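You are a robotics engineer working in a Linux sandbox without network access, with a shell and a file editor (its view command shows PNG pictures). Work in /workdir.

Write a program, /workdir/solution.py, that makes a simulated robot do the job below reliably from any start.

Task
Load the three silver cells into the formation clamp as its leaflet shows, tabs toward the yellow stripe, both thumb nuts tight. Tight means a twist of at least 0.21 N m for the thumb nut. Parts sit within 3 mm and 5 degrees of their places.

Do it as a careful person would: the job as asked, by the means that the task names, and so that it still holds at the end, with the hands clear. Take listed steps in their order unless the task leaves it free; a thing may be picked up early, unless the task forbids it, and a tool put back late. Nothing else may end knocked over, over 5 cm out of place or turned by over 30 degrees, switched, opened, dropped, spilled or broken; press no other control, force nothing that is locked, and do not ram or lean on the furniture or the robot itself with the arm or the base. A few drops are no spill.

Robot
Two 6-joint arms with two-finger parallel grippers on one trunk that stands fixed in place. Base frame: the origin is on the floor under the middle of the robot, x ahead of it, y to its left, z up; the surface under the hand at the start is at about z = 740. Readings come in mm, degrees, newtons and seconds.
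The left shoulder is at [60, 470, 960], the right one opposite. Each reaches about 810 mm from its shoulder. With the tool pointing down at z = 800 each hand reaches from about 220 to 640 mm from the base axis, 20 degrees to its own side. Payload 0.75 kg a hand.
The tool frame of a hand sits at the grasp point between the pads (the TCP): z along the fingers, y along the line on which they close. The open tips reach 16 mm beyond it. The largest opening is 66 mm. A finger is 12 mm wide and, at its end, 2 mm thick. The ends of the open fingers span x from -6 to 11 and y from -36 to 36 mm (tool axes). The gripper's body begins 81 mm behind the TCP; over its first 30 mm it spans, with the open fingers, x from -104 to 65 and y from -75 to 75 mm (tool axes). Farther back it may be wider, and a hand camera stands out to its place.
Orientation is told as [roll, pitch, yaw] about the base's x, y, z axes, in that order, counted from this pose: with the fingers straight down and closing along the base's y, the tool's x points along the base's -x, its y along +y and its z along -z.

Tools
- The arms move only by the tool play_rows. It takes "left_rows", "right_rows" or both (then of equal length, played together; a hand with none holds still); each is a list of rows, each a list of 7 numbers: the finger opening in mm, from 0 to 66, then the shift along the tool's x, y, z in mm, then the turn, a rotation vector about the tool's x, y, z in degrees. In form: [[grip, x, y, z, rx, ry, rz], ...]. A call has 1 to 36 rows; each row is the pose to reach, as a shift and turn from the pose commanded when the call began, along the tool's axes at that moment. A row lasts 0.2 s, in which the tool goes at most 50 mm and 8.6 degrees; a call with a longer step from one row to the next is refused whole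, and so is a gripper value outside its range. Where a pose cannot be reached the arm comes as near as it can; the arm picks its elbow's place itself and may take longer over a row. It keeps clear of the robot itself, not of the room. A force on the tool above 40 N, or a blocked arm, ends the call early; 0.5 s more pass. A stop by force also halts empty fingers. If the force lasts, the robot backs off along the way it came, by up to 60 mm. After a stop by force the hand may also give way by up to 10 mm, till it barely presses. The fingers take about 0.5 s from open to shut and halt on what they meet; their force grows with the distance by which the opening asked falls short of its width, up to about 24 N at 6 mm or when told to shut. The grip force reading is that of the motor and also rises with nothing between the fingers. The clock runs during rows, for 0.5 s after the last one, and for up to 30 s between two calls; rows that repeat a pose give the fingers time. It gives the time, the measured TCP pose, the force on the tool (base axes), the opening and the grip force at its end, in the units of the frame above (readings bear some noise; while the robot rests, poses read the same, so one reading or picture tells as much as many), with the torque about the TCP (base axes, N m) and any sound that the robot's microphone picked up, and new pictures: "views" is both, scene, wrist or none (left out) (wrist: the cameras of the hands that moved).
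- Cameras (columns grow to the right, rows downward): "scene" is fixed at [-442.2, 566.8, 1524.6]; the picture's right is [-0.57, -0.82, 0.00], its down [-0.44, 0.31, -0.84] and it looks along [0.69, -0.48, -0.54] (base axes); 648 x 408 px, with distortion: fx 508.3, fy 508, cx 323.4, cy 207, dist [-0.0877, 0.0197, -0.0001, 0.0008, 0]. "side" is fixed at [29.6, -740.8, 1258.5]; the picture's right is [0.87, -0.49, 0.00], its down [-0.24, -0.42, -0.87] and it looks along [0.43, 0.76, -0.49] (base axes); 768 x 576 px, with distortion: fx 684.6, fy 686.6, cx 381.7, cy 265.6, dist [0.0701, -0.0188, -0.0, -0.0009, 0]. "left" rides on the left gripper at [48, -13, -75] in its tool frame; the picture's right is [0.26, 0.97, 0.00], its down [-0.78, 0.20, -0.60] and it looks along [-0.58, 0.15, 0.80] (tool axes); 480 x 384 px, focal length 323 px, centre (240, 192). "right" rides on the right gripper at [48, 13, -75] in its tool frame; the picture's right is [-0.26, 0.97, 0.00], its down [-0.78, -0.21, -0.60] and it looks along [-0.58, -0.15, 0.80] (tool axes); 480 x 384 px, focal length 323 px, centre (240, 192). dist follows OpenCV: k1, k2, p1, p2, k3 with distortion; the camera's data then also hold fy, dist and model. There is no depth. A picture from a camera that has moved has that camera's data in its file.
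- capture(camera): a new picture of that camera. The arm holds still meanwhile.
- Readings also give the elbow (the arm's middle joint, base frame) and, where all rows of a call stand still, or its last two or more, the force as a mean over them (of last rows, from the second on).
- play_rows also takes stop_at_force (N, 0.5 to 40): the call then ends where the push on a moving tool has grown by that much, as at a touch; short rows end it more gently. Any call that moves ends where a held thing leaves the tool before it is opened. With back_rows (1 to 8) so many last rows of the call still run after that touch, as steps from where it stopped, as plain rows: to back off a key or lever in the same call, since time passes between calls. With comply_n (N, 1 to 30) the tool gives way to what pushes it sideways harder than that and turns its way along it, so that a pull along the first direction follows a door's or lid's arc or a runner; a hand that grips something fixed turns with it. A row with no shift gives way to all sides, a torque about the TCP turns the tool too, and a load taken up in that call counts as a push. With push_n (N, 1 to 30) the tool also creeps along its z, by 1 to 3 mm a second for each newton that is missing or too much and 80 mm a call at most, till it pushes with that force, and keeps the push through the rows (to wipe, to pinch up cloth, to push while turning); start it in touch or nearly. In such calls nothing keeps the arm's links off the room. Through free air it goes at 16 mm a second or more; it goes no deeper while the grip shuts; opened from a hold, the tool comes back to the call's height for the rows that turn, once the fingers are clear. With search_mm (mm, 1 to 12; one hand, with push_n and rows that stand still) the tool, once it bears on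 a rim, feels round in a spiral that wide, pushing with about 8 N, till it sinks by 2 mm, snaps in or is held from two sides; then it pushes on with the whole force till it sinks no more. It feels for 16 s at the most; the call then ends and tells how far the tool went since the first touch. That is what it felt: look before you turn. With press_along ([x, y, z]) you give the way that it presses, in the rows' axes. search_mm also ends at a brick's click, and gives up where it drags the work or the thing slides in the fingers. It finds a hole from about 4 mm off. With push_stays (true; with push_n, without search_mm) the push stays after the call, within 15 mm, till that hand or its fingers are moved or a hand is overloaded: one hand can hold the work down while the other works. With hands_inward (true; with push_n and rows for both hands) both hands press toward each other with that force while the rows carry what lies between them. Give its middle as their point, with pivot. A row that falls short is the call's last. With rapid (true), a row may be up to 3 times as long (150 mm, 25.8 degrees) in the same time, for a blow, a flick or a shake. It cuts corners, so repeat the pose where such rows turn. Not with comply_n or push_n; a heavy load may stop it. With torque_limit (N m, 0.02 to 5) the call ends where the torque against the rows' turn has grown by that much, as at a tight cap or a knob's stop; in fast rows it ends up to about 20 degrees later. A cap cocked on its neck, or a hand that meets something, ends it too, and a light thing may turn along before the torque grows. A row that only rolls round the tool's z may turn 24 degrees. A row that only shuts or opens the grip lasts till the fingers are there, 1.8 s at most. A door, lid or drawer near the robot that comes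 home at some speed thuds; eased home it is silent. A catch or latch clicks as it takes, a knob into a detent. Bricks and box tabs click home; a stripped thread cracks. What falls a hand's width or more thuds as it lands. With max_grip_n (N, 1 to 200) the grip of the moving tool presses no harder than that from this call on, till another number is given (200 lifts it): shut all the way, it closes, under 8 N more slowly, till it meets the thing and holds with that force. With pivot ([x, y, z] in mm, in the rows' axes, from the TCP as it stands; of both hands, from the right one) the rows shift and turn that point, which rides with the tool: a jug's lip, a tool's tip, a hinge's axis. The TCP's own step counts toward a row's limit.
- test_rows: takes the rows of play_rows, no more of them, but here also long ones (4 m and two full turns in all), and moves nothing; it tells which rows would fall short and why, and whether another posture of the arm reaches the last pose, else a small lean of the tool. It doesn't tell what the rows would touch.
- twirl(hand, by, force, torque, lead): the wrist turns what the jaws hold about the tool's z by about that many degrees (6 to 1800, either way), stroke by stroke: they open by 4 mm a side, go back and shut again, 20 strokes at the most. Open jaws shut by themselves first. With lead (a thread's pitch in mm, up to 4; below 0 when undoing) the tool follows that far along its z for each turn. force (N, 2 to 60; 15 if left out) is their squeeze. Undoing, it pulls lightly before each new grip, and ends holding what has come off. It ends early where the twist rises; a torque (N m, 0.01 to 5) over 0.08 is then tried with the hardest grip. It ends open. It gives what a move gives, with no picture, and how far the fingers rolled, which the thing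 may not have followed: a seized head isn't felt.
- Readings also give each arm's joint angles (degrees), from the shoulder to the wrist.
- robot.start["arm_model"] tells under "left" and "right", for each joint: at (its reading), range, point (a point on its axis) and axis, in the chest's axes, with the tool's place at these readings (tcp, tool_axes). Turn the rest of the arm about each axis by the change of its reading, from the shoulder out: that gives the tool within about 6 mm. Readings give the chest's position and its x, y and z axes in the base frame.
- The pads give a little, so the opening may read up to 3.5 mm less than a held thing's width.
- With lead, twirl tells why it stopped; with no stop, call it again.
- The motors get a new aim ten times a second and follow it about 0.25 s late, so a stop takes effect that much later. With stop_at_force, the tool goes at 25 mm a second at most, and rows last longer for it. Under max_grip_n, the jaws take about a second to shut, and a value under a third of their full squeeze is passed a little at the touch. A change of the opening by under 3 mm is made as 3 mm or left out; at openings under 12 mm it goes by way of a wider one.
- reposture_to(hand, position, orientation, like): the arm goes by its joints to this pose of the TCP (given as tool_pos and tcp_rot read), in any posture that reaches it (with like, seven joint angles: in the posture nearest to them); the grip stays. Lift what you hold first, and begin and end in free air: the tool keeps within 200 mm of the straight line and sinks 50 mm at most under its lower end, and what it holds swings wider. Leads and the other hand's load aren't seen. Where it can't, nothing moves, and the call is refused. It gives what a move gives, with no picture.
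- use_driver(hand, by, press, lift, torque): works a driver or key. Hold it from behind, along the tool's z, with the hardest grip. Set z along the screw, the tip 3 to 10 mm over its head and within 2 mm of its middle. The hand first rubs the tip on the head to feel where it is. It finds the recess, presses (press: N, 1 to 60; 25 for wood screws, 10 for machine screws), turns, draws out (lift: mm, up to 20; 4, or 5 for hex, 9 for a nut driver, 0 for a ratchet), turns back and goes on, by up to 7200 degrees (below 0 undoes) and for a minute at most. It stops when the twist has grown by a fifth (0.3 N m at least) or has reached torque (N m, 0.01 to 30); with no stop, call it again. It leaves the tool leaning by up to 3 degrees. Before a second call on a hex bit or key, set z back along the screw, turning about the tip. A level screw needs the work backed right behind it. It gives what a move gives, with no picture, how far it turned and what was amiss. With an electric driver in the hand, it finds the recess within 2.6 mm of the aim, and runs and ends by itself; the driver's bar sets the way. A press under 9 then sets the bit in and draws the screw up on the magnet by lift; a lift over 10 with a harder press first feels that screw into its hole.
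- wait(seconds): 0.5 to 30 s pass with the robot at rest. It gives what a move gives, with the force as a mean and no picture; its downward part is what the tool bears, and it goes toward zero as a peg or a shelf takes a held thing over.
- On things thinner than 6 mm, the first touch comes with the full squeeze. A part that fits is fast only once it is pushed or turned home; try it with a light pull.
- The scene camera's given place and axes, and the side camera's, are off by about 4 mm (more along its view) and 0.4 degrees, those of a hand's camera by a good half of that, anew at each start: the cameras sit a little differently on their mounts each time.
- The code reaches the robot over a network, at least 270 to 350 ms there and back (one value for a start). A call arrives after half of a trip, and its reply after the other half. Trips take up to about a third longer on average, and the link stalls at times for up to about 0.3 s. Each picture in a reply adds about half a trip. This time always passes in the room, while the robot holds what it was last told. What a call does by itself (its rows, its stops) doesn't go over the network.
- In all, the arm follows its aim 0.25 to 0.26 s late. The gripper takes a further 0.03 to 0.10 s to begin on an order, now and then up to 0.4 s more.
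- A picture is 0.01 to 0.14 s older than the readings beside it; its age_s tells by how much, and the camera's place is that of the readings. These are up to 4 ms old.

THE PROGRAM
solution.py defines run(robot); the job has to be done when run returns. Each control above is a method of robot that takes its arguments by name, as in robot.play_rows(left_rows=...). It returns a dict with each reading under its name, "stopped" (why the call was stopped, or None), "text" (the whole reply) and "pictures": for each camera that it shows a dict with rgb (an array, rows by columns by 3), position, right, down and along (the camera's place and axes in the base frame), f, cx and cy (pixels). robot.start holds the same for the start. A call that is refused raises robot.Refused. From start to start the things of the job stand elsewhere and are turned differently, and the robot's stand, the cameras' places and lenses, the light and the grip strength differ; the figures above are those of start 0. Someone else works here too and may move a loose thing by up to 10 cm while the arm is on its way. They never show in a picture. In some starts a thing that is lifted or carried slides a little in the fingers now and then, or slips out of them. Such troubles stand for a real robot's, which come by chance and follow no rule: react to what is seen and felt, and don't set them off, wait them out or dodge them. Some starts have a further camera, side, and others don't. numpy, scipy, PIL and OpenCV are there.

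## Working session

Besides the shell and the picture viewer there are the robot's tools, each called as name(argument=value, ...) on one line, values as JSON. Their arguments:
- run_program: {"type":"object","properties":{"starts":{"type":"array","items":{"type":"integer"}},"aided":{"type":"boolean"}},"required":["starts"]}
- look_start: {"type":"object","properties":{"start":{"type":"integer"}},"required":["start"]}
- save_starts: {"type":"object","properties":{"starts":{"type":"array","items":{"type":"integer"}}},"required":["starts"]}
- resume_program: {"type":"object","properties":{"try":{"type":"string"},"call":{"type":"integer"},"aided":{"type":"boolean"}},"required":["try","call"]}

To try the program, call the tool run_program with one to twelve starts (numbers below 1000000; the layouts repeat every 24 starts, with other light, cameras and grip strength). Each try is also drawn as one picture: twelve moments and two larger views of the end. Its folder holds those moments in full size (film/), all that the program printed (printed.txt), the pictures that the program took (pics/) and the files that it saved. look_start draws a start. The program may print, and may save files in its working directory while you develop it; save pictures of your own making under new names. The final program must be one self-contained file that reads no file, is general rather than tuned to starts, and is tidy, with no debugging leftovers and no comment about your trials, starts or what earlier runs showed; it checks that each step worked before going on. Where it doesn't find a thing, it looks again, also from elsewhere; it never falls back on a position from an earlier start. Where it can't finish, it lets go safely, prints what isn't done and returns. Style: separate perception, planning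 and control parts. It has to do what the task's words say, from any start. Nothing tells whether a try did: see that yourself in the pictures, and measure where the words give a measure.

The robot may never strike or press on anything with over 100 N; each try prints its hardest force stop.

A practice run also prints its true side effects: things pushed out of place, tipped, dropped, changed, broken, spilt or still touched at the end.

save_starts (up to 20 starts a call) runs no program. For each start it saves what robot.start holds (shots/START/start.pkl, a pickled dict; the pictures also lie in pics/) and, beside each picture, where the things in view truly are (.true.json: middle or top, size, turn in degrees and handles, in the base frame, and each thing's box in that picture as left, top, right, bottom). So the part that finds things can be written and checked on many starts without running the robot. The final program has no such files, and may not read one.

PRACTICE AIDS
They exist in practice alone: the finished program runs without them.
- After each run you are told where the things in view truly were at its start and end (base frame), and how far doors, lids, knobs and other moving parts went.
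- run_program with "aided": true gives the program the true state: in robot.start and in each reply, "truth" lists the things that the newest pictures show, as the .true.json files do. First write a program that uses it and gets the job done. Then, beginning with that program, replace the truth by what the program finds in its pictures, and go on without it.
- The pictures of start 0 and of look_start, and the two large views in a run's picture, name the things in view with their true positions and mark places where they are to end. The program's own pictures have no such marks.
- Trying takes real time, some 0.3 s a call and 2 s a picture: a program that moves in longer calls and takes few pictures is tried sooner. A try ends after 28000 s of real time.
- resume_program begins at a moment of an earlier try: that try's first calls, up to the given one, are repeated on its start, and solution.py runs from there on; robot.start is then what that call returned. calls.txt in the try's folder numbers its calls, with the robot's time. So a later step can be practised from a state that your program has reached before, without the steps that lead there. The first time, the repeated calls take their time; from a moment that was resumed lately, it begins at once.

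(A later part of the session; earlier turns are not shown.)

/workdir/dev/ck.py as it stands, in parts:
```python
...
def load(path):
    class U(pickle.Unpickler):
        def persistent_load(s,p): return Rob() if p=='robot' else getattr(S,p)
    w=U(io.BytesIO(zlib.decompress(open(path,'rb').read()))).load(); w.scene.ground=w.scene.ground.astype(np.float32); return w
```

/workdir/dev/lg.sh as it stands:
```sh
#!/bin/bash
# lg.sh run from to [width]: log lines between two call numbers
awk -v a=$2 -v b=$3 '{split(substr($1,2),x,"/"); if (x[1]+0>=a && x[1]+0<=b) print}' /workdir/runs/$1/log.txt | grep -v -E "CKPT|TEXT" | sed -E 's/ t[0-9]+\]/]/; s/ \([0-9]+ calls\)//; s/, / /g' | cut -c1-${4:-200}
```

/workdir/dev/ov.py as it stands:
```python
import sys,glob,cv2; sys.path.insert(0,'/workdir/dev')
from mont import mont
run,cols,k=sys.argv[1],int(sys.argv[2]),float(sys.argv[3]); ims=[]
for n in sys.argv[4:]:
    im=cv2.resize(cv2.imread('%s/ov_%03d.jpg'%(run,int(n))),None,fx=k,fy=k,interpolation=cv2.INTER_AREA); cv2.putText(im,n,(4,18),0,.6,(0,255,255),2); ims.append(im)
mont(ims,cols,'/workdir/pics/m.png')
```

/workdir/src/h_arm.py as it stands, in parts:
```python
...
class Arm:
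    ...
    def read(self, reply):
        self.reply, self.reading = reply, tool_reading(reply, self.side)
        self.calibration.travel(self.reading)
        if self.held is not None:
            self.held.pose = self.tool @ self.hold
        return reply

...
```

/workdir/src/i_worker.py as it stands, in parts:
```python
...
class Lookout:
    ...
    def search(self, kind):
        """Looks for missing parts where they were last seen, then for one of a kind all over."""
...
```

```bash
cd /workdir && cat src/b_models.py; dev/lg.sh 037_start60 1 31 330 | grep discover
```

```text
# ======================================================================
# Shapes of the kit. A part's frame is the one it has in the clamp: x away
# from the stripe, y along the posts' line, the origin under its middle.
# ======================================================================


def rectangle(x0, x1, y0, y1):
    return np.array([(x0, y0), (x1, y0), (x1, y1), (x0, y1)], float)


def circle(x, y, radius, corners=32):
    angles = np.arange(corners) * 2 * np.pi / corners
    return np.c_[x + radius * np.cos(angles), y + radius * np.sin(angles)]


def rounded(corners, radius):
    """A right-angled outline with its corners rounded."""
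    corners, out = np.array(corners, float), []
    for before, here, after in zip(np.roll(corners, 1, 0), corners, np.roll(corners, -1, 0)):
        back, ahead = unit(before - here), unit(after - here)
        out += [here + radius * (back * (1 - np.sin(a)) + ahead * (1 - np.cos(a)))
                for a in np.linspace(0, np.pi / 2, 4)]
    return np.array(out)


def along_outline(outline, spacing):
    """Evenly spaced points of a closed outline, with the normals to their right."""
    steps = np.roll(outline, -1, 0) - outline
    ends = np.cumsum(np.linalg.norm(steps, axis=1))
    count = max(12, int(ends[-1] / spacing))
    marks = (np.arange(count) + 0.5) * ends[-1] / count
    side = np.searchsorted(ends, marks)
    heading = unit(steps[side])
    points = np.roll(outline, -1, 0)[side] - heading * (ends[side] - marks)[:, None]
    return points, np.c_[heading[:, 1], -heading[:, 0]]


class Prism:
    """An anticlockwise outline, with holes, between two heights.

    edges says what the camera can follow: "silhouette", "top" (the upper rim alone), "glossy" (the
    silhouette less the walls seen aslant, which act as mirrors), "flanks" (the two sides of a
    cylinder), "round" (silhouette and flanks) or "none".
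    """
    LEAST_FACING = {"silhouette": 0, "round": 0, "glossy": 0.5, "top": 1}

    def __init__(self, outline, low, high, paint=None, edges="silhouette", holes=(), spacing=2.5):
        self.outline, self.holes = np.array(outline, float), list(holes)
        self.low, self.high, self.paint, self.edges = low, high, paint, edges
        rings = [along_outline(self.outline, spacing)]
        rings += [along_outline(hole[::-1], 1.5) for hole in self.holes]
        self.rim, self.normals = (np.vstack(column) for column in zip(*rings))
        self.corner = self.outline.min(0) - 2
        size = np.ptp(self.outline, axis=0) + 4
        self.grain = max(0.25, size.max() / 700)
        self.plan = np.zeros((size / self.grain).astype(int)[::-1] + 1, np.uint8)
        for ring, value in [(self.outline, 1)] + [(hole, 0) for hole in self.holes]:
            cells = np.round((ring - self.corner) / self.grain * 16).astype(np.int32)
            cv2.fillPoly(self.plan, [cells], value, shift=4)
        self.depth = (cv2.distanceTransform(self.plan, cv2.DIST_L2, 5)
                      - cv2.distanceTransform(1 - self.plan, cv2.DIST_L2, 5)) * self.grain

    def depth_at(self, points):
        """How far inside the outline the points lie in plan; below zero outside it."""
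        cells = (points[..., :2] - self.corner) / self.grain
        inside = np.clip(cells, 0, np.array(self.plan.shape[::-1]) - 1)
        index = np.round(inside).astype(int)
        return (self.depth[index[..., 1], index[..., 0]]
                - np.linalg.norm(cells - inside, axis=-1) * self.grain)

    def distance(self, points):
        """Distance of points from the solid; below zero inside it."""
        beside = -self.depth_at(points)
        beyond = np.maximum(self.low - points[..., 2], points[..., 2] - self.high)
        return (np.hypot(np.maximum(beside, 0), np.maximum(beyond, 0))
                + np.minimum(np.maximum(beside, beyond), 0))

    def hides(self, eye, points, margin):
        """Which points the solid, widened by the margin, hides from the eye."""
        rays = points - eye
        rays[np.abs(rays) < 1e-6] = 1e-6
        lower = np.r_[self.outline.min(0) - max(margin, 0), self.low + 0.2]
        upper = np.r_[self.outline.max(0) + max(margin, 0), self.high - 0.2]
        first, second = (lower - eye) / rays, (upper - eye) / rays
        enter = np.maximum(np.minimum(first, second).max(1), 0)
        leave = np.minimum(np.maximum(first, second).min(1), 1)
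        hit = enter < leave
        if hit.any():
            stations = enter[hit, None] + (leave - enter)[hit, None] * np.linspace(0, 1, 7)
            hit[hit] = (self.depth_at(eye + stations[..., None] * rays[hit, None]) > -margin).any(1)
        return hit

    def visible_edges(self, eye):
        """Points, tangents and outward directions of the edges that show from the eye."""
        pieces = [np.zeros((3, 0, 3))]
        if self.edges in self.LEAST_FACING:
            near, far = self.high, self.low
            if eye[2] < (self.low + self.high) / 2:
                near, far = far, near
            outward = np.insert(self.normals, 2, 0, 1)
            facing = (unit(eye - np.insert(self.rim, 2, near, 1)) * outward).sum(1) > self.LEAST_FACING[self.edges]
            pieces.append([np.c_[self.rim, np.where(facing, far, near)],
                           np.cross(UP, outward), outward])
        if self.edges in ("flanks", "round"):
            middle = self.outline.mean(0)
            radius = np.linalg.norm(self.outline[0] - middle)
            toward = eye[:2] - middle
            spread = np.arccos(min(1.0, radius / (np.linalg.norm(toward) + 1e-9)))
            heights = np.arange(self.low + 1, self.high - 0.5, 2.0)
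            for side in (-spread, spread) if spread > 0.6 else ():
                angle = np.arctan2(toward[1], toward[0]) + side
                outward = np.tile([np.cos(angle), np.sin(angle), 0], (len(heights), 1))
                pieces.append([np.c_[middle + radius * outward[:, :2], heights],
                               np.tile(UP, (len(heights), 1)), outward])
        return np.concatenate(pieces, axis=1)


# The kit's frame lies on top of the kit board, between the posts of the clamp as laid out.
BOARD_HEIGHT = 748.0
TABLE_LEVEL = -8.0
BASE_TOP = 15.0
STUB_FOOT = 90.0
POST_TOP = 104.0
THREAD_START = 99.0
PITCH = 1.25
POSTS_Y = (-70.0, 70.0)
WAIST_Y = -12.0
BAR_REACH = 86.0

BOARD = Prism(rectangle(-190, 150, -320, 320), TABLE_LEVEL, 0, "board", spacing=6)
BASE = Prism(rectangle(-62, 34, -95, 95), 0, BASE_TOP, "steel", "top")
STRIPE = Prism(rectangle(-61, -52, -90, 90), BASE_TOP, BASE_TOP + 0.01, "stripe", "top")
POSTS = [Prism(circle(0, y, radius), low, high, None, "flanks")
         for y in POSTS_Y for radius, low, high in ((3.5, BASE_TOP, STUB_FOOT), (4, STUB_FOOT, POST_TOP - 1))]
RESTS = [Prism(rectangle(x - 20, x + 20, y - 3, y + 3), 0, 8, None, "none")
         for x in (-120, -12, 96) for y in (-213, -137)]

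BORES = [circle(0, y, 4.5) for y in POSTS_Y]
TRAY_OUTLINE = rounded([
    (-16, -86), (16, -86), (16, -57), (26, -57), (26, -27), (16.5, -27), (16.5, 3), (26, 3),
    (26, 57), (16, 57), (16, 86), (-16, 86), (-16, 57), (-50, 57), (-50, 3), (-16.5, 3),
    (-16.5, -27), (-26, -27), (-26, -57), (-16, -57)], 3)
FENCES = [(-13, 13, -53, -50), (-37, 13, 50, 53), (-22, -19, -47, -31), (19, 22, -47, -31),
          (19, 22, 25, 46), (-39, -26, 7, 10), (-47, -44, 28, 35)]
CELL_OUTLINE = rounded([(-18, -49), (18, -49), (18, 49), (-43, 49), (-43, 11), (-18, 11)], 1.5)

SHAPES = {
    "board": [BOARD] + RESTS,
    "base": [BASE, STRIPE] + POSTS,
    "carrier": [Prism(TRAY_OUTLINE, 0, 8, "orange", holes=BORES)]
    + [Prism(rectangle(*fence), 8, 11, None, "none") for fence in FENCES],
    "cell": [Prism(CELL_OUTLINE, 1.8, 2.8, "steel", spacing=2)]
    + [Prism(rectangle(-56, -43, y - 3.5, y + 3.5), 1.7, 2.3, None, "none") for y in (20, 41.5)],
    "plate": [Prism(TRAY_OUTLINE, 0, 8, "blue", "glossy", holes=BORES)],
    "spring": [Prism(circle(0, 0, 8.9), 1, 24, "yellow", spacing=1.2),
               Prism(circle(0, 0, 8.6), 1, 24, "yellow", "flanks")],
    "bar": [Prism(rectangle(-11.88, 11.88, -BAR_REACH, BAR_REACH), 0, 8, "black", holes=BORES)],
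    "nut": [Prism(circle(0, 0, 15), 5, 14, "yellow", "round", spacing=1.2),
            Prism(circle(0, 0, 8), 0, 5, "yellow", "round", spacing=1.5)],
}
# A nut's knurl mirrors its surroundings, so close fits go by its matt top instead.
FACES = {"nut": Prism(circle(0, 0, 14.4, 64), 13, 14, None, "top", holes=[circle(0, 0, 4.4)], spacing=1.2)}


@dataclass(frozen=True)
class Grip:
    """Where a part can be pinched: across that width, along x at yaw 90 and along y at yaw 0.

    A part droops in a weak grip, which is therefore meant for sliding it within reach.
    """
    point: tuple
    width: float
    yaw: float = 90
    cost: float = 0
    final: bool = True
    weak: bool = False


@dataclass(frozen=True)
class Kind:
    """How many there are of a part, and how it is held: depth is from grip point to finger tips."""
    count: int
    height: float
    span: float
    grips: tuple
    depth: float = 3.5
    squeeze: float = 200
    round: bool = False

    @property
    def middle(self):
        return self.height / 2 * UP


TRAY_GRIPS = (Grip((0, WAIST_Y, 4.5), 33), Grip((-37, 30, 4.5), 54, 0, cost=1.5),
              *(Grip((0, y, 4.5), 32, cost=1, final=False, weak=True) for y in (-72, 72)))
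KINDS = {
    "carrier": Kind(3, 8, 70, TRAY_GRIPS),
    "cell": Kind(3, 4, 45, (Grip((0, WAIST_Y, 2), 36), Grip((-31, 30, 2), 38, 0, 3, False)), squeeze=12),
    "plate": Kind(1, 8, 70, TRAY_GRIPS),
    "spring": Kind(2, 25, 0, (Grip((0, 0, 14), 17.5),), depth=5, round=True),
    "bar": Kind(1, 8, 70, (Grip((0, 0, 4.5), 24), Grip((0, -20, 4.5), 24, cost=2), Grip((0, 20, 4.5), 24, cost=2))),
    "nut": Kind(2, 14, 0, (Grip((0, 0, 9.5), 30),), depth=5, round=True),
}


def surface_points(solids, spacing):
    """Points spread over the solids' faces."""
    out = []
    for solid in solids:
        low, high = solid.outline.min(0), solid.outline.max(0)
        grid = np.mgrid[low[0]:high[0]:spacing, low[1]:high[1]:spacing].reshape(2, -1).T
        grid = grid[solid.depth_at(grid) > 0.5]
        rim = along_outline(solid.outline, spacing)[0]
        out += [np.insert(grid, 2, z, 1) for z in (solid.low, solid.high)]
        for z in np.linspace(solid.low, solid.high, 2 + int((solid.high - solid.low) / spacing)):
            out.append(np.insert(rim, 2, z, 1))
    return np.vstack(out)


def thinned(points, count):
    return points[::max(1, len(points) // count)]


SKINS = {kind: surface_points(solids, 1.3) for kind, solids in SHAPES.items()}


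@dataclass(eq=False)
class Thing:
    """A rigid thing, where it is believed to be, and how firmly (None: for certain)."""
    kind: str
    pose: np.ndarray
    firmness: np.ndarray = None
    placed: bool = False
    wound: float = 0.0
    twist: float = 0.0
    expected: int = 0
    matched: int = 0

    @property
    def solids(self):
        return SHAPES[self.kind]

    @property
    def agreement(self):
        return self.matched / max(self.expected, 1)


# The hand, in tool axes. Across a finger, y is counted outward from its pad.
FULL_OPENING = 66.0
PINCH = np.array([3.5, 0.0, 16.1])
FINGER_SECTIONS = np.array([  # z, x from, x to, y from, y to
    (-81, -20.0, 20.0, 4.0, 29.0), (-58, -27.4, 27.0, 7.1, 29.0), (-46, -23.2, 27.0, 6.0, 25.0),
    (-36, -19.7, 18.3, 5.0, 25.5), (-20, -14.1, 15.6, 3.4, 18.3), (16.1, -1.4, 8.4, 0.0, 2.3)])
FINGER_EDGES = np.array([[(-19.4, 4.9, -35), (-1.4, 0, 16.1)], [(-1.4, 0, 16.1), (8.4, 0, 16.1)],
                         [(8.4, 2.3, 16.1), (11.6, 9.3, 0)]])
HAND_BOXES = np.array([  # lower and upper corners
    [(-22, -75, -110), (22, 75, -80)], [(20, -25, -97), (65, 25, -72)],
    [(-104, -24, -140), (-54, 24, -92)], [(-60, -24, -140), (0, 24, -110)],
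    [(-30, -35, -230), (30, 35, -105)]], float)


def finger_corners(opening, side):
    """The four corners of each section of one finger."""
    return np.array([[(x, side * (opening / 2 + y), z) for x in (x0, x1) for y in (y0, y1)]
                     for z, x0, x1, y0, y1 in FINGER_SECTIONS])


class Relief:
    """The height of the work area, cell by cell."""
    GRAIN = 2.0
    CORNER = np.array([-360.0, -700.0])
    SIZE = np.array([400, 700])

    def __init__(self, things, ground=TABLE_LEVEL):
        self.heights = np.zeros(self.SIZE, np.float32) + ground
        for thing in things:
            points = apply(thing.pose, SKINS[thing.kind])
            np.maximum.at(self.heights, self.cells(points), points[:, 2])
        self.spread = {0: self.heights}

    @classmethod
    def grid(cls, height):
        """The middles of all cells, at one height."""
        cells = np.indices(cls.SIZE).transpose(1, 2, 0)
        return np.insert(cls.CORNER + (cells + 0.5) * cls.GRAIN, 2, height, 2)

    def cells(self, points):
        cells = np.clip(((points[..., :2] - self.CORNER) / self.GRAIN).astype(int), 0, self.SIZE - 1)
        return cells[..., 0], cells[..., 1]

    def under(self, points, radius=0):
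        """The greatest height within that radius of each point."""
        if radius not in self.spread:
            width = 2 * round(radius / self.GRAIN) + 1
            disc = cv2.getStructuringElement(cv2.MORPH_ELLIPSE, (width, width))
            self.spread[radius] = cv2.dilate(self.heights, disc)
        return self.spread[radius][self.cells(points)]

    def laid(self, kind, frame):
        """The pose in which a part, let down from that pose without turning, bears on something."""
        points = apply(frame, SKINS[kind])
        return raised(frame, np.percentile(self.under(points) - points[:, 2], 97))

    def settled(self, kind, frame):
        """The pose in which a part, let down from that pose and free to tip, lies lowest."""
        middle = apply(frame, KINDS[kind].middle)
        tips = rotation(np.radians(np.mgrid[-48:49:4, -48:49:4, 0:1].reshape(3, -1).T))
        points = (apply(frame, thinned(SKINS[kind], 1500)) - middle) @ tips.transpose(0, 2, 1)
        heights = (self.under(points + middle) - points[..., 2]).max(1)
        best = heights.argmin()
        return pose((*middle[:2], heights[best]), tips[best]) @ pose(-middle) @ frame


[30/13] discover 28.2s carrier(-8.3 215.7 -0.1 y-0.2 t0.1) 756/860 carrier(-116.8 215.5 -0.2 y-0.1 t0.0) 582/676 carrier(148.6 238.4 0.1 y5.5 t0.1) 445/529 cell(-120.8 -175.5 6.2 y0.1 t0.1) 676/760 cell(-12.1 -175.5 6.3 y0.1 t0.0) 592/733 cell(96.6 -175.2 6.4 y0.0 t0.0) 477/560 plate(154.2 -23.3 0.1 y2.6 t0.1) 616/780 bar(-146.1
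```

```bash
cd /workdir && grep "^\[30/13\|^\[3[0-9]/1[0-9] .*discover" runs/037_start60/log.txt | grep -o "spring([^)]*) [0-9/]*"; python3 - <<'E'
import pickle,numpy as np,glob,re
for d in sorted(glob.glob('runs/03[67]_*')):
    L=pickle.load(open(d+'/calls.pkl','rb'))
    out=[]
    for s in('right','left'):
        J=np.array([r[s+'_joint angles'] for n,k,r in L if s+'_joint angles' in r])
        out.append('%s bend %.0f..%.0f roll %.0f..%.0f'%(s,J[:,5].min(),J[:,5].max(),J[:,4].min(),J[:,4].max()))
    print(d[5:],*out)
E
```

```text
spring(-205.6 -5.4 -9.0 y8.5 t0.0) 62/62
spring(152.8 -235.0 6.6 y62.1 t110.3) 114/188
036_start72 right bend 21..116 roll -105..36 left bend 24..117 roll -33..23
036_start73 right bend 34..117 roll -47..39 left bend 26..116 roll -22..162
036_start74 right bend 22..116 roll -76..7 left bend 41..121 roll -13..7
036_start75 right bend 18..116 roll -27..146 left bend 24..117 roll -42..50
036_start76 right bend 35..117 roll -14..47 left bend 52..116 roll -17..10
036_start77 right bend 25..116 roll -41..97 left bend 26..116 roll -33..8
036_start78 right bend 29..116 roll -13..15 left bend 38..116 roll -0..20
036_start79 right bend 34..117 roll -32..45 left bend 42..116 roll -17..16
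036_start80 right bend 16..116 roll -118..37 left bend 26..117 roll -34..19
036_start81 right bend 36..117 roll -74..27 left bend 38..117 roll -24..24
036_start82 right bend 22..116 roll -64..33 left bend 22..117 roll -26..18
036_start83 right bend 31..116 roll -28..31 left bend 25..116 roll -27..14
037_start60 right bend -99..116 roll -11..176 left bend 46..117 roll -3..7
037_start61 right bend 27..117 roll -48..7 left bend 24..116 roll -29..60
037_start62 right bend 23..116 roll -64..34 left bend 23..117 roll -8..42
037_start63 right bend 20..117 roll -20..30 left bend 40..121 roll -9..10
037_start64 right bend 15..117 roll -44..42 left bend 32..117 roll -19..25
037_start65 right bend 26..116 roll -41..34 left bend 24..117 roll -42..14
037_start66 right bend 18..116 roll -80..33 left bend 26..116 roll -46..8
037_start67 right bend 29..116 roll -96..52 left bend 24..117 roll -36..39
037_start68 right bend 30..116 roll -28..11 left bend 36..121 roll -12..7
037_start69 right bend 32..117 roll -9..48 left bend 22..116 roll -52..10
037_start70 right bend 16..116 roll -13..47 left bend 41..121 roll -22..36
037_start71 right bend 34..117 roll -13..14 left bend 37..120 roll -8..12
```

```bash
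cd /workdir && python3 - <<'E'
import glob,re
# agreement of round parts at the two sights before a pick; and of springs after release on the post
for d in sorted(glob.glob('runs/03[67]_*')):
    lines=open(d+'/log.txt').read().split('\n'); res=[]
    for i,l in enumerate(lines):
        m=re.search(r'plan === (spring|nut).* t([0-9.]+)\) ->',l)
        if m:
            k=m.group(1)[:3]; looks=[]
            for x in lines[i+1:i+9]:
                if ' look ' in x and len(looks)<2:
                    c=re.findall(k+r' (\d+)/(\d+)',x.split('|')[0]); 
                    if c: a,b=max(c,key=lambda t:int(t[1])); looks.append('%.2f'%(int(a)/int(b)))
                if 'SETBACK' in x or 'align' in x: break
            res.append('%s t%.0f %s'%(k,float(m.group(2)),'/'.join(looks)))
    print(d[5:],'; '.join(res))
E
```

```text
036_start72 spr t90 1.00/1.00; spr t1 0.99/0.96; spr t0 1.00/0.94; nut t0 0.97/0.98; nut t0 1.00/1.00; nut t32 0.98/0.97; nut t0 0.92/0.97
036_start73 spr t0 0.95/0.91; spr t0 0.97/0.96; nut t0 0.71/0.72; nut t0 0.80/0.74; nut t0 0.74/0.83; nut t0 0.87/0.89
036_start74 spr t0 1.00/1.00; spr t0 1.00/1.00; nut t0 0.84/0.85; nut t0 0.85/0.96
036_start75 spr t0 0.97/0.96; spr t0 0.87/0.99; spr t1 1.00/1.00; spr t90 1.00/0.98; spr t90 1.00/1.00; spr t0 0.99/1.00; nut t0 0.96/0.97; nut t0 0.80/0.78; nut t0 0.90/0.85
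036_start76 spr t0 0.88/0.90; spr t0 0.96/0.94; nut t0 1.00/1.00; nut t0 0.94/0.94
036_start77 spr t0 0.99/0.96; spr t0 0.96/0.99; nut t0 0.95/0.99; nut t0 0.00; nut t0 0.83/0.40; nut t25 0.83/0.87; nut t0 0.94/0.92
036_start78 spr t0 1.00/1.00; spr t1 0.96/0.94; nut t0 0.97/0.96; nut t0 0.17; nut t0 0.83/0.97
036_start79 spr t0 0.96/0.97; spr t0 0.94/0.93; nut t0 0.58/0.40; nut t0 0.96/0.90
036_start80 spr t0 0.99/0.99; spr t90 0.97/0.97; spr t1 1.00/0.99; nut t0 0.75/0.81; nut t0 0.98/0.99; nut t37 0.94/0.87; nut t0 0.78/0.92
036_start81 spr t0 1.00/1.00; spr t90 0.98/1.00; spr t1 1.00/1.00; nut t0 0.72/0.76; nut t0 0.92/0.97
036_start82 spr t0 0.79/1.00; spr t0 0.96/0.97; nut t0 1.00/0.99; nut t0 0.95/0.97; nut t44 0.99/0.95; nut t0 0.92/0.98
036_start83 spr t0 1.00/1.00; spr t0 1.00/1.00; nut t0 1.00/0.95; nut t0 0.00; nut t0 0.45/0.35; nut t0 0.87/0.86
037_start60 spr t0 1.00/1.00; spr t71 0.58; spr t44 0.57/0.63; spr t65 ; spr t65 0.09; spr t0 ; spr t0 0.98; spr t2 ; spr t2 1.00/1.00
037_start61 spr t0 0.99/0.96; spr t0 1.00/0.97; nut t0 0.88/0.89; nut t0 0.86/0.91; nut t12 0.85/0.90
037_start62 spr t0 0.98/0.90; spr t0 1.00/1.00; nut t0 0.82/0.97; nut t0 0.91/0.94; nut t51 0.83/0.90; nut t0 0.66/0.83
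037_start63 spr t0 0.93/0.93; spr t0 0.91/0.96; nut t0 0.90/0.92; nut t0 0.91/0.96
037_start64 spr t0 1.00/1.00; spr t0 1.00/1.00; nut t0 0.99/0.97; nut t38 0.99/0.98; nut t0 1.00/0.97
037_start65 spr t0 1.00/0.97; spr t0 0.99/0.94; nut t43 0.94/0.97; nut t0 0.92/0.96; nut t0 0.87/0.89; nut t34 0.99/0.96; nut t0 0.94/0.96
037_start66 spr t0 1.00/0.97; spr t0 0.99/1.00; nut t0 0.89/0.94; nut t0 0.86/0.88; nut t26 0.97; nut t38 0.96/0.94; nut t0 1.00/1.00
037_start67 spr t0 1.00/1.00; spr t80 0.00; spr t85 0.97/1.00; nut t0 0.92/0.99; nut t0 0.92/0.84
037_start68 spr t0 0.97/0.93; spr t0 1.00/0.99; nut t0 1.00/1.00; nut t12 0.99/0.95
037_start69 spr t0 1.00/1.00; spr t0 0.99/0.96; nut t0 0.90/0.89; nut t0 1.00/0.95; nut t0 0.90/0.91
037_start70 spr t0 1.00/1.00; spr t0 1.00/1.00; nut t0 0.97/0.97; nut t37 0.95/0.99; nut t0 0.96/0.97
037_start71 spr t0 1.00/1.00; spr t0 0.93/1.00; nut t0 0.88/0.81; nut t0 0.89/0.94
```

```bash
cd /workdir && grep -n "SETBACK" runs/037_start6[2-9]/log.txt runs/037_start7*/log.txt | cut -c1-150; grep "SETBACK" runs/036_start7[69]/log.txt runs/036_start81/log.txt | cut -c1-150
```

```text
runs/037_start62/log.txt:82:[85/32 t0] !!! SETBACK the carrier is not where it was
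runs/037_start62/log.txt:586:[586/160 t1396] !!! SETBACK something slipped out of the right hand
runs/037_start62/log.txt:602:[610/165 t1453] !!! SETBACK the right arm was stopped: stopped in row 3 (right hand): the torque grew by the amount asked
runs/037_start62/log.txt:641:[656/170 t1561] !!! SETBACK the left arm was stopped: stopped in row 3 (left hand): the torque grew by the amount asked; 
runs/037_start63/log.txt:768:[734/206 t1663] !!! SETBACK the right arm was stopped: stopped in row 10 (right hand): the torque grew by the amount aske
runs/037_start63/log.txt:819:[794/213 t1790] !!! SETBACK the right arm was stopped: stopped in row 8 (right hand): the torque grew by the amount asked
runs/037_start64/log.txt:786:[807/207 t1831] !!! SETBACK something slipped out of the right hand
runs/037_start64/log.txt:802:[826/212 t1870] !!! SETBACK the right arm was stopped: stopped in row 6 (right hand): the torque grew by the amount asked
runs/037_start64/log.txt:861:[892/221 t2008] !!! SETBACK the right arm was stopped: stopped in row 11 (right hand): the torque grew by the amount aske
runs/037_start65/log.txt:113:[107/41 t0] !!! SETBACK the cell does not lie in its pocket
runs/037_start65/log.txt:509:[451/156 t998] !!! SETBACK something slipped out of the left hand
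runs/037_start65/log.txt:836:[819/219 t1823] !!! SETBACK the right arm was stopped: stopped in row 5 (right hand): the torque grew by the amount asked
runs/037_start65/log.txt:907:[897/230 t1990] !!! SETBACK the left arm was stopped: stopped in row 3 (left hand): the torque grew by the amount asked; 
runs/037_start66/log.txt:629:[618/170 t0] !!! SETBACK the nut needs another grasp
runs/037_start66/log.txt:751:[749/194 t1706] !!! SETBACK the right arm was stopped: stopped in row 7 (right hand): the torque grew by the amount asked
runs/037_start66/log.txt:810:[816/203 t1855] !!! SETBACK the left arm was stopped: stopped in row 11 (left hand): the torque grew by the amount asked;
runs/037_start67/log.txt:209:[199/68 t471] !!! SETBACK the cell did not go into its pocket
runs/037_start67/log.txt:405:[384/125 t0] !!! SETBACK the spring is not where it was
runs/037_start67/log.txt:457:[432/140 t0] !!! SETBACK the bar needs another grasp
runs/037_start67/log.txt:465:[437/142 t0] !!! SETBACK the bar needs another grasp
runs/037_start67/log.txt:473:[442/144 t0] !!! SETBACK the bar needs another grasp
runs/037_start67/log.txt:782:[797/205 t1873] !!! SETBACK the right arm was stopped: stopped in row 8 (right hand): the torque grew by the amount asked
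runs/037_start67/log.txt:813:[837/209 t1960] !!! SETBACK the left arm was stopped: stopped in row 6 (left hand): the torque grew by the amount asked; 
runs/037_start68/log.txt:675:[677/181 t1551] !!! SETBACK the right arm was stopped: stopped in row 3 (right hand): the torque grew by the amount asked
runs/037_start68/log.txt:726:[731/188 t1661] !!! SETBACK the right arm was stopped: stopped in row 4 (right hand): the torque grew by the amount asked
runs/037_start69/log.txt:666:[711/169 t1630] !!! SETBACK the right arm was stopped: stopped in row 8 (right hand): the torque grew by the amount asked
runs/037_start69/log.txt:725:[779/178 t1776] !!! SETBACK the left arm was stopped: stopped in row 3 (left hand): the torque grew by the amount asked; 
runs/037_start70/log.txt:739:[730/200 t1653] !!! SETBACK the right arm was stopped: stopped in row 14 (right hand): the torque grew by the amount aske
runs/037_start70/log.txt:790:[780/207 t1759] !!! SETBACK the right arm was stopped: stopped in row 4 (right hand): the torque grew by the amount asked
runs/037_start71/log.txt:656:[649/173 t1557] !!! SETBACK the right arm was stopped: stopped in row 3 (right hand): the torque grew by the amount asked
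runs/037_start71/log.txt:700:[698/179 t1659] !!! SETBACK the right arm was stopped: stopped in row 10 (right hand): the torque grew by the amount aske
runs/036_start76/log.txt:[435/140 t0] !!! SETBACK the bar came off the posts
runs/036_start76/log.txt:[497/160 t0] !!! SETBACK the bar came off the posts
runs/036_start76/log.txt:[897/224 t1956] !!! SETBACK the right arm was stopped: stopped in row 14 (right hand): the torque grew by the amount asked; t
runs/036_start76/log.txt:[954/231 t2067] !!! SETBACK the right arm was stopped: stopped in row 10 (right hand): the torque grew by the amount asked; t
runs/036_start79/log.txt:[102/37 t0] !!! SETBACK the carrier is not down on the stack
runs/036_start79/log.txt:[446/149 t0] !!! SETBACK the bar came off the posts
runs/036_start79/log.txt:[860/214 t1862] !!! SETBACK the right arm was stopped: stopped in row 10 (right hand): the torque grew by the amount asked; t
runs/036_start79/log.txt:[940/224 t2015] !!! SETBACK the right arm was stopped: stopped in row 3 (right hand): the torque grew by the amount asked; th
runs/036_start81/log.txt:[146/48 t355] !!! SETBACK something slipped out of the right hand
runs/036_start81/log.txt:[693/190 t1477] !!! SETBACK the fingers closed to 0 mm on the nut
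runs/036_start81/log.txt:[868/218 t1890] !!! SETBACK the right arm was stopped: stopped in row 4 (right hand): the torque grew by the amount asked; th
runs/036_start81/log.txt:[936/227 t2030] !!! SETBACK the right arm was stopped: stopped in row 9 (right hand): the torque grew by the amount asked; th
```

```bash
cd /workdir && dev/lg.sh 037_start67 428 452 210; echo; dev/lg.sh 036_start76 408 440 200; echo; dev/lg.sh 036_start79 425 450 200
```

```text
[428/139] look r (-0 -71 102) corr -0.0 -0.3 0.2 boa 66/66 bas 117/138 car 25/27 pla 53/56 spr 56/59 | bas(-0.1 -0.7 -0.0 y0.1 t0.0) pla(0.2 -0.6 51.8 y0.1 t0.1)
[428/139] plan === bar left grip(0 20 4.5) lean 16 skew 0 cost 6.8 final True (-196.5 20.4 -2.7 y-172.9 t9.7) -> (-0.1 -0.7 85.2 y0.1 t0.0)
[432/140] look l (-204 4 34) corr 0.0 -0.0 0.1 bar 110/116 | 
[432/140] !!! SETBACK the bar needs another grasp
[433/140] set_grip (np.float64(38.0),) -> 38.2 f=0.2
[434/140] glide [-1.3 1.2 -0.9] [-0.1 0.2 -0.2]
[435/141] look l (-205 5 79) corr -0.1 0.1 0.1 boa 24/25 bas 55/83 car 18/26 bar 116/122 | bas(0.1 -0.7 0.1 y0.1 t0.1)
[435/141] discover 0.0s 
[435/141] recover !!! recovered
[435/141] plan === bar left grip(0 -20 4.5) lean 20 skew 16 cost 10.2 final True (-197.7 20.6 -1.1 y6.5 t15.1) -> (0.1 -0.7 85.2 y-179.9 t0.0)
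[437/142] look l (-207 -3 44) corr 0.4 -0.2 -0.2 bas 29/45 bar 103/117 nut 66/73 | bas(0.1 -0.4 0.0 y0.0 t0.1)
[437/142] !!! SETBACK the bar needs another grasp
[438/142] set_grip (np.float64(42.8),) -> 42.3 f=0.0
[439/142] glide [-0.3 -1.9 0.1] [0.1 0.3 -0.1]
[440/143] look l (-208 -5 90) corr -0.1 -0.0 0.3 bas 104/143 bar 88/100 nut 89/93 | bas(0.3 -0.2 0.1 y-0.0 t0.1)
[440/143] discover 0.0s 
[440/143] recover !!! recovered
[440/143] plan === bar left grip(0 0 4.5) lean 16 skew 8 cost 10.4 final True (-198.6 19.6 1.5 y-172.6 t12.3) -> (0.3 -0.2 85.2 y-0.0 t0.0)
[442/144] look l (-208 17 50) corr 0.2 0.0 0.1 bas 24/38 bar 124/136 nut 50/53 | 
[442/144] !!! SETBACK the bar needs another grasp
[443/144] set_grip (np.float64(40.4),) -> 39.3 f=0.1
[444/144] glide [-0.3 0.1 0.1] [-0.2 0.1 -0.2]
[445/145] look l (-208 17 96) corr 0.1 -0.2 0.1 bas 74/110 bar 94/108 nut 87/93 | bas(0.3 -0.1 0.1 y0.0 t0.1)
[445/145] discover 0.0s 
[445/145] recover !!! recovered
[445/145] plan === bar left grip(0 0 4.5) lean 16 skew 16 cost 12.3 final True (-197.7 20.6 -0.4 y6.6 t15.6) -> (0.3 -0.1 85.2 y-180.0 t0.0)
[447/146] look l (-209 16 43) corr -0.1 0.1 -0.2 bas 46/70 bar 118/131 nut 84/93 | bas(0.3 0.1 0.1 y0.2 t0.2)
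[448/146] glide [0.2 1.6 -1.7] [0.1 0.3 -0.1]
[449/147] look l (-202 21 13) corr 0.1 0.0 -0.0 bar 117/129 nut 15/20 | 
[450/147] align True [0.2 0.3 -0.7] [0.7 0.9 0.3]
[451/147] glide [-1.0 0.6 -0.3] [0.1 0.3 -0.1]
[452/147] sink [-0.9 1.6 0.7] [0.3 -0.3 -0.2] z=0.7 F=[2.8 -10.0 6.0]

[409/129] align False [-0.8 -1.1 0.6] [0.1 0.6 0.0]
[410/129] feel [1.0 -0.6 5.5] [0.1 -0.1 0.1] z=87.7 F=[2.8 -0.5 12.5]
[411/130]   held 71/73 change [-0.4 -0.1 0.0] [-0.0 0.6 0.1] open 23.2
[411/130] look r (1 -1 90) corr -0.1 -0.2 0.1 bas 36/42 pla 52/57 bar 71/73 | bas(-0.0 -0.4 0.1 y0.0 t0.1) pla(-0.4 -0.8 51.4 y-0.3 t0.2) bar(0.6 -1.7 87.8 y-180.0 t0.7)
[412/130] glide [-0.5 -1.6 -2.4] [-0.1 0.1 0.2]
[413/131]   held 70/73 change [0.0 0.0 -0.0] [-0.0 0.1 0.0] open 23.2
[413/131] look r (-0 -1 93) corr 0.1 0.0 0.0 bas 36/43 pla 49/51 bar 70/73 | bas(-0.1 -0.4 0.1 y0.0 t0.1) pla(-0.4 -0.9 51.4 y-0.3 t0.2) bar(-0.4 -2.0 91.3 y-179.8 t0.1)
[415/131] align False [0.3 -1.5 -0.8] [-0.2 0.2 -0.1]
[416/131] feel [0.6 -1.3 5.8] [0.0 0.4 0.0] z=88.0 F=[-5.9 -4.9 7.8]
[417/132]   held 71/72 change [-1.4 0.1 -0.6] [-0.1 1.1 0.1] open 23.2
[417/132] look r (1 -1 90) corr 0.0 -0.1 -0.1 bas 36/42 pla 51/55 bar 71/72 | bas(-0.1 -0.4 0.1 y0.0 t0.1) pla(-0.4 -0.8 51.4 y-0.2 t0.2) bar(0.7 -3.2 88.3 y179.9 t1.2)
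[418/132] glide [0.4 -3.1 -4.1] [-0.3 0.3 -0.1]
[419/133]   held 73/75 change [0.0 0.1 -0.3] [-0.1 0.4 0.1] open 23.2
[419/133] look r (0 -1 92) corr 0.0 -0.0 0.1 bas 38/44 pla 49/51 bar 73/75 | bas(-0.1 -0.3 0.1 y0.0 t0.1) pla(-0.5 -0.8 51.4 y-0.2 t0.2) bar(0.5 -3.5 91.1 y179.9 t0.3)
[421/133] align False [0.8 -3.1 -0.3] [0.0 0.3 -0.1]
[422/133] feel [1.1 -2.7 6.1] [0.4 0.5 0.1] z=88.3 F=[-6.1 -8.9 9.6]
[423/134]   held 71/73 change [-5.0 -0.1 -0.5] [0.2 0.6 0.1] open 23.2
[423/134] look r (1 -1 90) corr -0.1 -0.1 0.0 bas 37/43 pla 49/52 bar 71/73 | bas(-0.1 -0.2 0.1 y0.1 t0.1) pla(-0.4 -0.7 51.4 y-0.2 t0.2) bar(0.8 -8.0 88.3 y180.0 t1.2)
[424/134] glide [0.8 -8.0 -6.0] [-0.7 1.1 -0.1]
[425/135]   held 72/77 change [-0.2 0.0 0.2] [-0.0 2.1 0.0] open 23.2
[425/135] look r (1 -1 90) corr -0.0 -0.0 -0.0 bas 38/46 pla 50/51 bar 72/77 | bas(-0.0 -0.1 0.1 y0.1 t0.1) pla(-0.4 -0.7 51.4 y-0.2 t0.2) bar(0.7 -8.4 88.3 y179.9 t1.8)
[426/135] feel [1.2 -7.4 5.8] [0.8 0.6 -0.3] z=88.0 F=[-16.8 -19.3 9.2]
[427/136]   held 71/84 change [-2.9 -0.1 0.0] [0.2 0.2 -0.2] open 23.2
[427/136] look r (1 -0 89) corr -0.2 -0.2 0.1 boa 19/19 bas 37/45 pla 50/51 bar 71/84 | bas(0.1 0.0 0.1 y0.1 t0.1) pla(-0.2 -0.4 51.4 y-0.2 t0.2) bar(1.0 -10.6 87.9 y-180.0 t1.2)
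[428/136] glide [0.7 -10.8 -5.9] [-1.1 1.5 -0.3]
[429/137]   held 70/81 change [0.0 -0.0 0.7] [0.0 2.0 -0.2] open 23.2
[429/137] look r (1 -0 89) corr 0.0 -0.1 0.0 boa 30/31 bas 37/45 pla 48/48 bar 70/81 | bas(0.1 0.1 0.0 y0.1 t0.1) pla(-0.2 -0.3 51.4 y-0.2 t0.2) bar(0.7 -10.8 87.7 y180.0 t1.8)
[430/137] STOPPED play_rows stopped in row 20 (right hand): the force on the tool passed its limit at 40 N (the readings are from after the stop); the commanded pose is now the measured one
[430/137] feel [2.6 -7.9 5.4] [0.7 0.8 -0.4] z=87.6 F=[13.7 11.8 1.7]
[431/138]   held 72/76 change [2.9 -0.0 0.2] [-0.1 0.0 -0.3] open 23.2
[431/138] look r (2 2 89) corr -0.7 -0.8 0.0 boa 31/31 bas 32/46 pla 49/49 bar 72/76 | bas(0.9 0.2 0.0 y0.1 t0.1) pla(0.6 1.2 51.4 y-0.3 t0.1) bar(2.0 -5.6 87.4 y-180.0 t1.0)
[432/138] glide [0.2 -6.2 -3.9] [-0.4 0.4 -0.2]
[433/139]   held 66/83 change [0.0 0.0 -0.1] [-0.0 -0.0 0.0] open 23.2
[433/139] look r (1 1 91) corr -0.3 -0.1 0.0 boa 31/31 bas 36/48 pla 43/48 bar 66/83 | bas(1.1 0.4 0.0 y0.1 t0.1) pla(0.8 1.4 51.4 y-0.3 t0.1) bar(0.8 -6.1 89.7 y180.0 t0.6)
[434/139] feel [-0.4 -6.3 2.1] [-0.4 0.6 0.0] z=84.3 F=[-6.8 -8.2 6.5]
[435/140]   held 66/69 change [0.0 -0.0 0.1] [0.0 0.9 -0.0] open 23.2
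[435/140] look r (1 2 86) corr -0.0 -0.1 0.1 boa 29/29 bas 33/44 pla 48/48 bar 66/69 | bas(1.2 0.6 0.0 y0.1 t0.1) pla(0.9 1.5 51.4 y-0.3 t0.1) bar(0.7 -6.0 84.2 y-179.8 t0.7)
[435/140] !!! SETBACK the bar came off the posts
[437/140] glide [-0.5 -1.3 -6.7] [-0.2 0.2 -0.2]
[439/141]   held 87/95 change [6.1 0.0 0.2] [-0.7 -1.2 0.6] open 23.2
[439/141] look r (-154 12 37) corr 0.1 0.0 -0.0 bar 87/95 | bar(-153.6 10.7 34.5 y-165.1 t6.9)
[440/141] glide [0.9 2.5 1.0] [0.2 -0.0 -0.0]

[425/140] feel [-0.1 -0.8 5.4] [-0.1 -0.2 -0.0] z=87.6 F=[-12.3 -11.2 5.4]
[426/141]   held 75/78 change [0.0 0.0 -0.1] [-0.0 0.7 0.1] open 23.0
[426/141] look r (0 -0 89) corr -0.1 -0.0 0.0 bas 40/46 pla 55/55 bar 75/78 | bas(-0.0 -0.8 -0.1 y-0.1 t0.1) pla(-0.8 -1.2 51.7 y0.1 t0.2) bar(-0.1 -1.6 87.8 y-0.2 t0.7)
[427/141] glide [-0.9 -2.2 -1.3] [-0.3 0.0 -0.2]
[428/142]   held 78/79 change [0.1 -0.0 0.1] [-0.0 0.0 -0.0] open 23.0
[428/142] look r (-1 -2 94) corr 0.0 -0.1 0.1 bas 42/49 pla 47/53 bar 78/79 nut 12/16 | bas(-0.0 -0.7 -0.1 y-0.1 t0.1) pla(-0.8 -1.2 51.6 y0.1 t0.2) bar(-0.9 -3.0 92.3 y-0.3 t0.3)
[430/142] align False [0.5 -0.9 -0.8] [-0.2 -0.1 -0.2]
[431/142] feel [0.7 -0.7 5.3] [0.1 0.0 0.0] z=87.5 F=[-13.4 -12.9 4.5]
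[432/143]   held 73/79 change [-0.9 -0.0 -0.0] [-0.0 0.4 -0.0] open 23.0
[432/143] look r (1 -0 89) corr -0.1 -0.1 0.1 bas 38/44 pla 53/54 bar 73/79 | bas(-0.1 -0.7 -0.0 y-0.1 t0.1) pla(-0.8 -1.2 51.6 y0.1 t0.2) bar(0.5 -2.4 87.4 y-0.0 t0.5)
[433/143] glide [-1.0 -1.9 -2.6] [-0.3 0.0 -0.1]
[434/144]   held 76/77 change [-1.8 -0.0 -0.2] [0.3 -0.1 0.0] open 23.0
[434/144] look r (-1 -1 92) corr 0.0 -0.0 -0.1 bas 41/48 pla 47/53 bar 76/77 | bas(-0.1 -0.7 -0.0 y-0.1 t0.1) pla(-0.9 -1.2 51.6 y0.1 t0.2) bar(-1.0 -4.4 90.4 y-0.1 t0.5)
[436/144] align False [0.6 -3.5 -0.9] [-0.4 0.5 -0.2]
[437/144] feel [0.8 -3.1 5.1] [0.1 0.3 -0.1] z=87.3 F=[-14.5 -13.8 6.9]
[438/145]   held 74/84 change [-4.7 0.0 -0.8] [0.1 0.2 -0.2] open 23.0
[438/145] look r (1 -0 89) corr -0.1 -0.1 0.0 bas 38/44 pla 53/53 bar 74/84 | bas(-0.0 -0.7 -0.0 y-0.1 t0.1) pla(-0.8 -1.1 51.6 y0.1 t0.2) bar(0.6 -8.8 87.5 y-0.0 t0.5)
[439/145] glide [0.4 -8.3 -5.0] [-1.0 0.5 -0.3]
[440/146]   held 74/88 change [-0.0 -0.0 0.4] [0.0 1.1 -0.2] open 23.0
[440/146] look r (1 -0 90) corr 0.0 -0.0 0.0 bas 38/44 pla 53/53 bar 74/88 | bas(-0.0 -0.6 -0.0 y-0.1 t0.1) pla(-0.8 -1.1 51.6 y0.1 t0.2) bar(0.2 -9.0 87.7 y-0.2 t0.6)
[441/146] feel [1.6 -7.7 5.2] [-0.0 0.6 -0.1] z=87.4 F=[-1.2 -6.6 11.4]
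[442/147]   held 73/86 change [-1.3 0.1 -0.2] [0.0 0.4 -0.2] open 23.0
[442/147] look r (2 0 89) corr -0.3 -0.1 -0.0 bas 41/47 pla 53/53 bar 73/86 | bas(0.1 -0.6 0.0 y-0.1 t0.1) pla(-0.4 -0.8 51.6 y0.2 t0.2) bar(1.3 -9.7 87.5 y-0.1 t0.7)
[443/147] glide [0.7 -9.0 -5.4] [-1.3 0.8 -0.2]
[444/148]   held 70/85 change [-0.0 -0.0 0.6] [0.0 1.7 -0.1] open 23.0
[444/148] look r (1 0 89) corr -0.0 -0.1 -0.0 boa 22/22 bas 41/49 pla 53/54 bar 70/85 nut 13/18 | bas(0.3 -0.5 -0.0 y-0.1 t0.1) pla(-0.5 -0.6 51.6 y0.1 t0.2) bar(0.7 -9.7 87.2 y-0.1 t1.0)
[445/148] feel [1.0 -8.6 4.7] [0.5 0.6 -0.3] z=86.9 F=[5.1 -1.5 14.1]
[446/149]   held 69/83 change [-0.0 0.0 -0.1] [0.0 0.0 -0.3] open 23.2
[446/149] look r (2 1 89) corr -0.2 -0.2 0.1 boa 19/19 bas 40/48 pla 53/53 bar 69/83 nut 11/17 | bas(0.4 -0.3 -0.0 y-0.1 t0.1) pla(-0.3 -0.3 51.6 y0.1 t0.2) bar(1.1 -9.2 87.1 y-0.1 t0.8)
[446/149] !!! SETBACK the bar came off the posts
[448/149] glide [-0.8 -0.4 -3.0] [-0.2 0.2 0.1]
```

```bash
cd /workdir && python3 dev/ov.py runs/036_start76 3 0.62 130 133 134 && cp pics/m.png pics/m1.png && python3 dev/ov.py runs/036_start79 3 0.62 141 144 145 && python3 -c "
import cv2,numpy as np
cv2.imwrite('pics/m.png',np.vstack([cv2.imread('pics/m1.png'),cv2.imread('pics/m.png')]))"
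python3 - <<'E'
import glob,re
for d in sorted(glob.glob('runs/03[67]_*')):
    lines=open(d+'/log.txt').read().split('\n'); res=[]; cur=None
    for l in lines:
        m=re.search(r'plan === (\w+) (\w+) grip(\([^)]*\)) lean (\d+).*final (\w+)',l)
        if m:
            cur=m.group(1)
            if cur=='bar': res.append('\n    %s %s lean%s:'%(m.group(2),m.group(3),m.group(4)))
        m=re.search(r'feel \[([^,]*), ([^,]*),.* z=([0-9.]+)',l)
        if m and cur=='bar': res.append('%s(%s,%s)'%(m.group(3),m.group(1),m.group(2)))
    print(d[5:],' '.join(res).replace('\n    ','| '))
E
```

```text
036_start72 | right (0, 0, 4.5) lean16: 95.7(-0.9,0.2) 86.6(0.3,0.3)
036_start73 | right (0, 0, 4.5) lean12: 95.8(-0.9,-0.8) 85.2(0.0,-0.0)
036_start74 | right (0, 0, 4.5) lean0: 103.1(2.4,2.1) 97.0(1.4,-0.0) 87.1(-0.3,-1.1)
036_start75 | right (0, 20, 4.5) lean40: 98.7(1.0,0.9) | left (0, 0, 4.5) lean44: | left (0, -20, 4.5) lean44: 92.6(-1.1,1.4) 84.8(0.2,0.2) 87.2(0.4,-0.5) 84.5(-0.1,-0.0)
036_start76 | right (0, 0, 4.5) lean8: 92.4(-0.7,-0.5) 87.7(1.0,-0.6) 88.0(0.6,-1.3) 88.3(1.1,-2.7) 88.0(1.2,-7.4) 87.6(2.6,-7.9) 84.3(-0.4,-6.3) | right (0, 0, 4.5) lean8: 94.5(-0.4,-0.1) 87.7(-0.5,-0.2) 87.4(0.5,-2.4) 87.6(1.4,-2.7) 87.3(0.6,-5.5) 87.4(0.7,-6.0) 87.3(1.5,-5.0) | right (0, 0, 4.5) lean16: 94.8(0.1,0.0) 85.3(-0.1,-0.1)
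036_start77 | right (0, 0, 4.5) lean20: 97.9(-1.0,-0.3) 84.4(-0.6,-0.2)
036_start78 | right (0, 0, 4.5) lean0: 95.4(-1.2,-0.9) 86.2(0.2,-0.1) 87.9(0.4,0.2) 85.0(-0.4,-0.5)
036_start79 | right (0, 0, 4.5) lean8: 94.5(-1.1,-1.5) 87.6(-0.1,-0.8) 87.5(0.7,-0.7) 87.3(0.8,-3.1) 87.4(1.6,-7.7) 86.9(1.0,-8.6) | right (0, 0, 4.5) lean8: 98.3(-0.7,-0.6) 84.6(0.4,0.2)
036_start80 | right (0, 0, 4.5) lean20: 94.6(-0.9,-0.4) 88.6(1.0,-0.7) 90.5(1.4,-1.7) 89.1(0.7,-1.5) 89.4(0.9,-1.4) 88.5(0.5,-1.2) 86.9(0.1,-1.2)
036_start81 | right (0, 0, 4.5) lean12: 94.7(-1.6,-1.5) 86.6(0.4,-0.6)
036_start82 | right (0, 0, 4.5) lean16: 100.5(-0.4,-0.5) 94.0(0.1,-0.5) 84.4(0.1,-0.0)
036_start83 | right (0, 20, 4.5) lean16: | right (0, 0, 4.5) lean16: 96.2(0.3,-0.3) 85.1(0.5,0.4)
037_start60 | right (0, 0, 4.5) lean0: | right (0, 0, 4.5) lean0: | right (0, 0, 4.5) lean8: | right (0, 0, 4.5) lean8: | right (0, 0, 4.5) lean8: | right (0, 0, 4.5) lean8: | right (0, 0, 4.5) lean16: | right (0, 0, 4.5) lean16: | right (0, -20, 4.5) lean0: | right (0, 20, 4.5) lean0: | right (0, -20, 4.5) lean0: | right (0, 20, 4.5) lean0:
037_start61 | right (0, 0, 4.5) lean8: 95.0(-0.7,-0.3) 87.1(0.1,-1.3) 87.1(0.5,-1.9) 85.4(0.6,-1.1)
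037_start62 | right (0, 0, 4.5) lean8: 102.8(1.2,2.1) 102.9(1.5,-1.7) 102.7(1.0,-0.7) 103.2(1.2,4.0) 98.1(0.7,-0.7) 87.0(0.5,0.2)
037_start63 | right (0, 0, 4.5) lean4: 97.0(-0.7,-0.3) 87.8(0.9,0.6) 87.9(0.4,0.3) 87.7(0.6,0.5) 87.5(0.4,0.4) 87.4(0.4,0.6) 87.7(0.8,0.7)
037_start64 | right (0, 0, 4.5) lean12: 95.4(-1.1,-0.3) 85.8(1.0,0.2) 87.8(1.0,-0.1) 85.0(-0.3,-0.7)
037_start65 | right (0, 20, 4.5) lean16: 97.6(-0.3,-0.4) 85.7(0.6,-0.4)
037_start66 | right (0, 20, 4.5) lean16: 95.5(-1.0,-1.0) 87.5(0.4,0.3) 86.1(-0.9,-1.0)
037_start67 | left (0, 20, 4.5) lean16: | left (0, -20, 4.5) lean20: | left (0, 0, 4.5) lean16: | left (0, 0, 4.5) lean16: 96.0(-1.2,0.7) 84.7(0.6,0.4)
037_start68 | right (0, 0, 4.5) lean0: 95.3(0.4,0.8) 87.3(0.3,0.5)
037_start69 | right (0, 0, 4.5) lean20: 95.0(-1.1,-0.9) 85.5(0.2,-0.5)
037_start70 | right (0, 0, 4.5) lean0: 95.6(-1.1,0.2) 87.1(-0.0,0.8)
037_start71 | right (0, 0, 4.5) lean0: 103.2(2.5,0.1) 97.4(-0.4,0.1) 84.6(-0.4,0.4)
```

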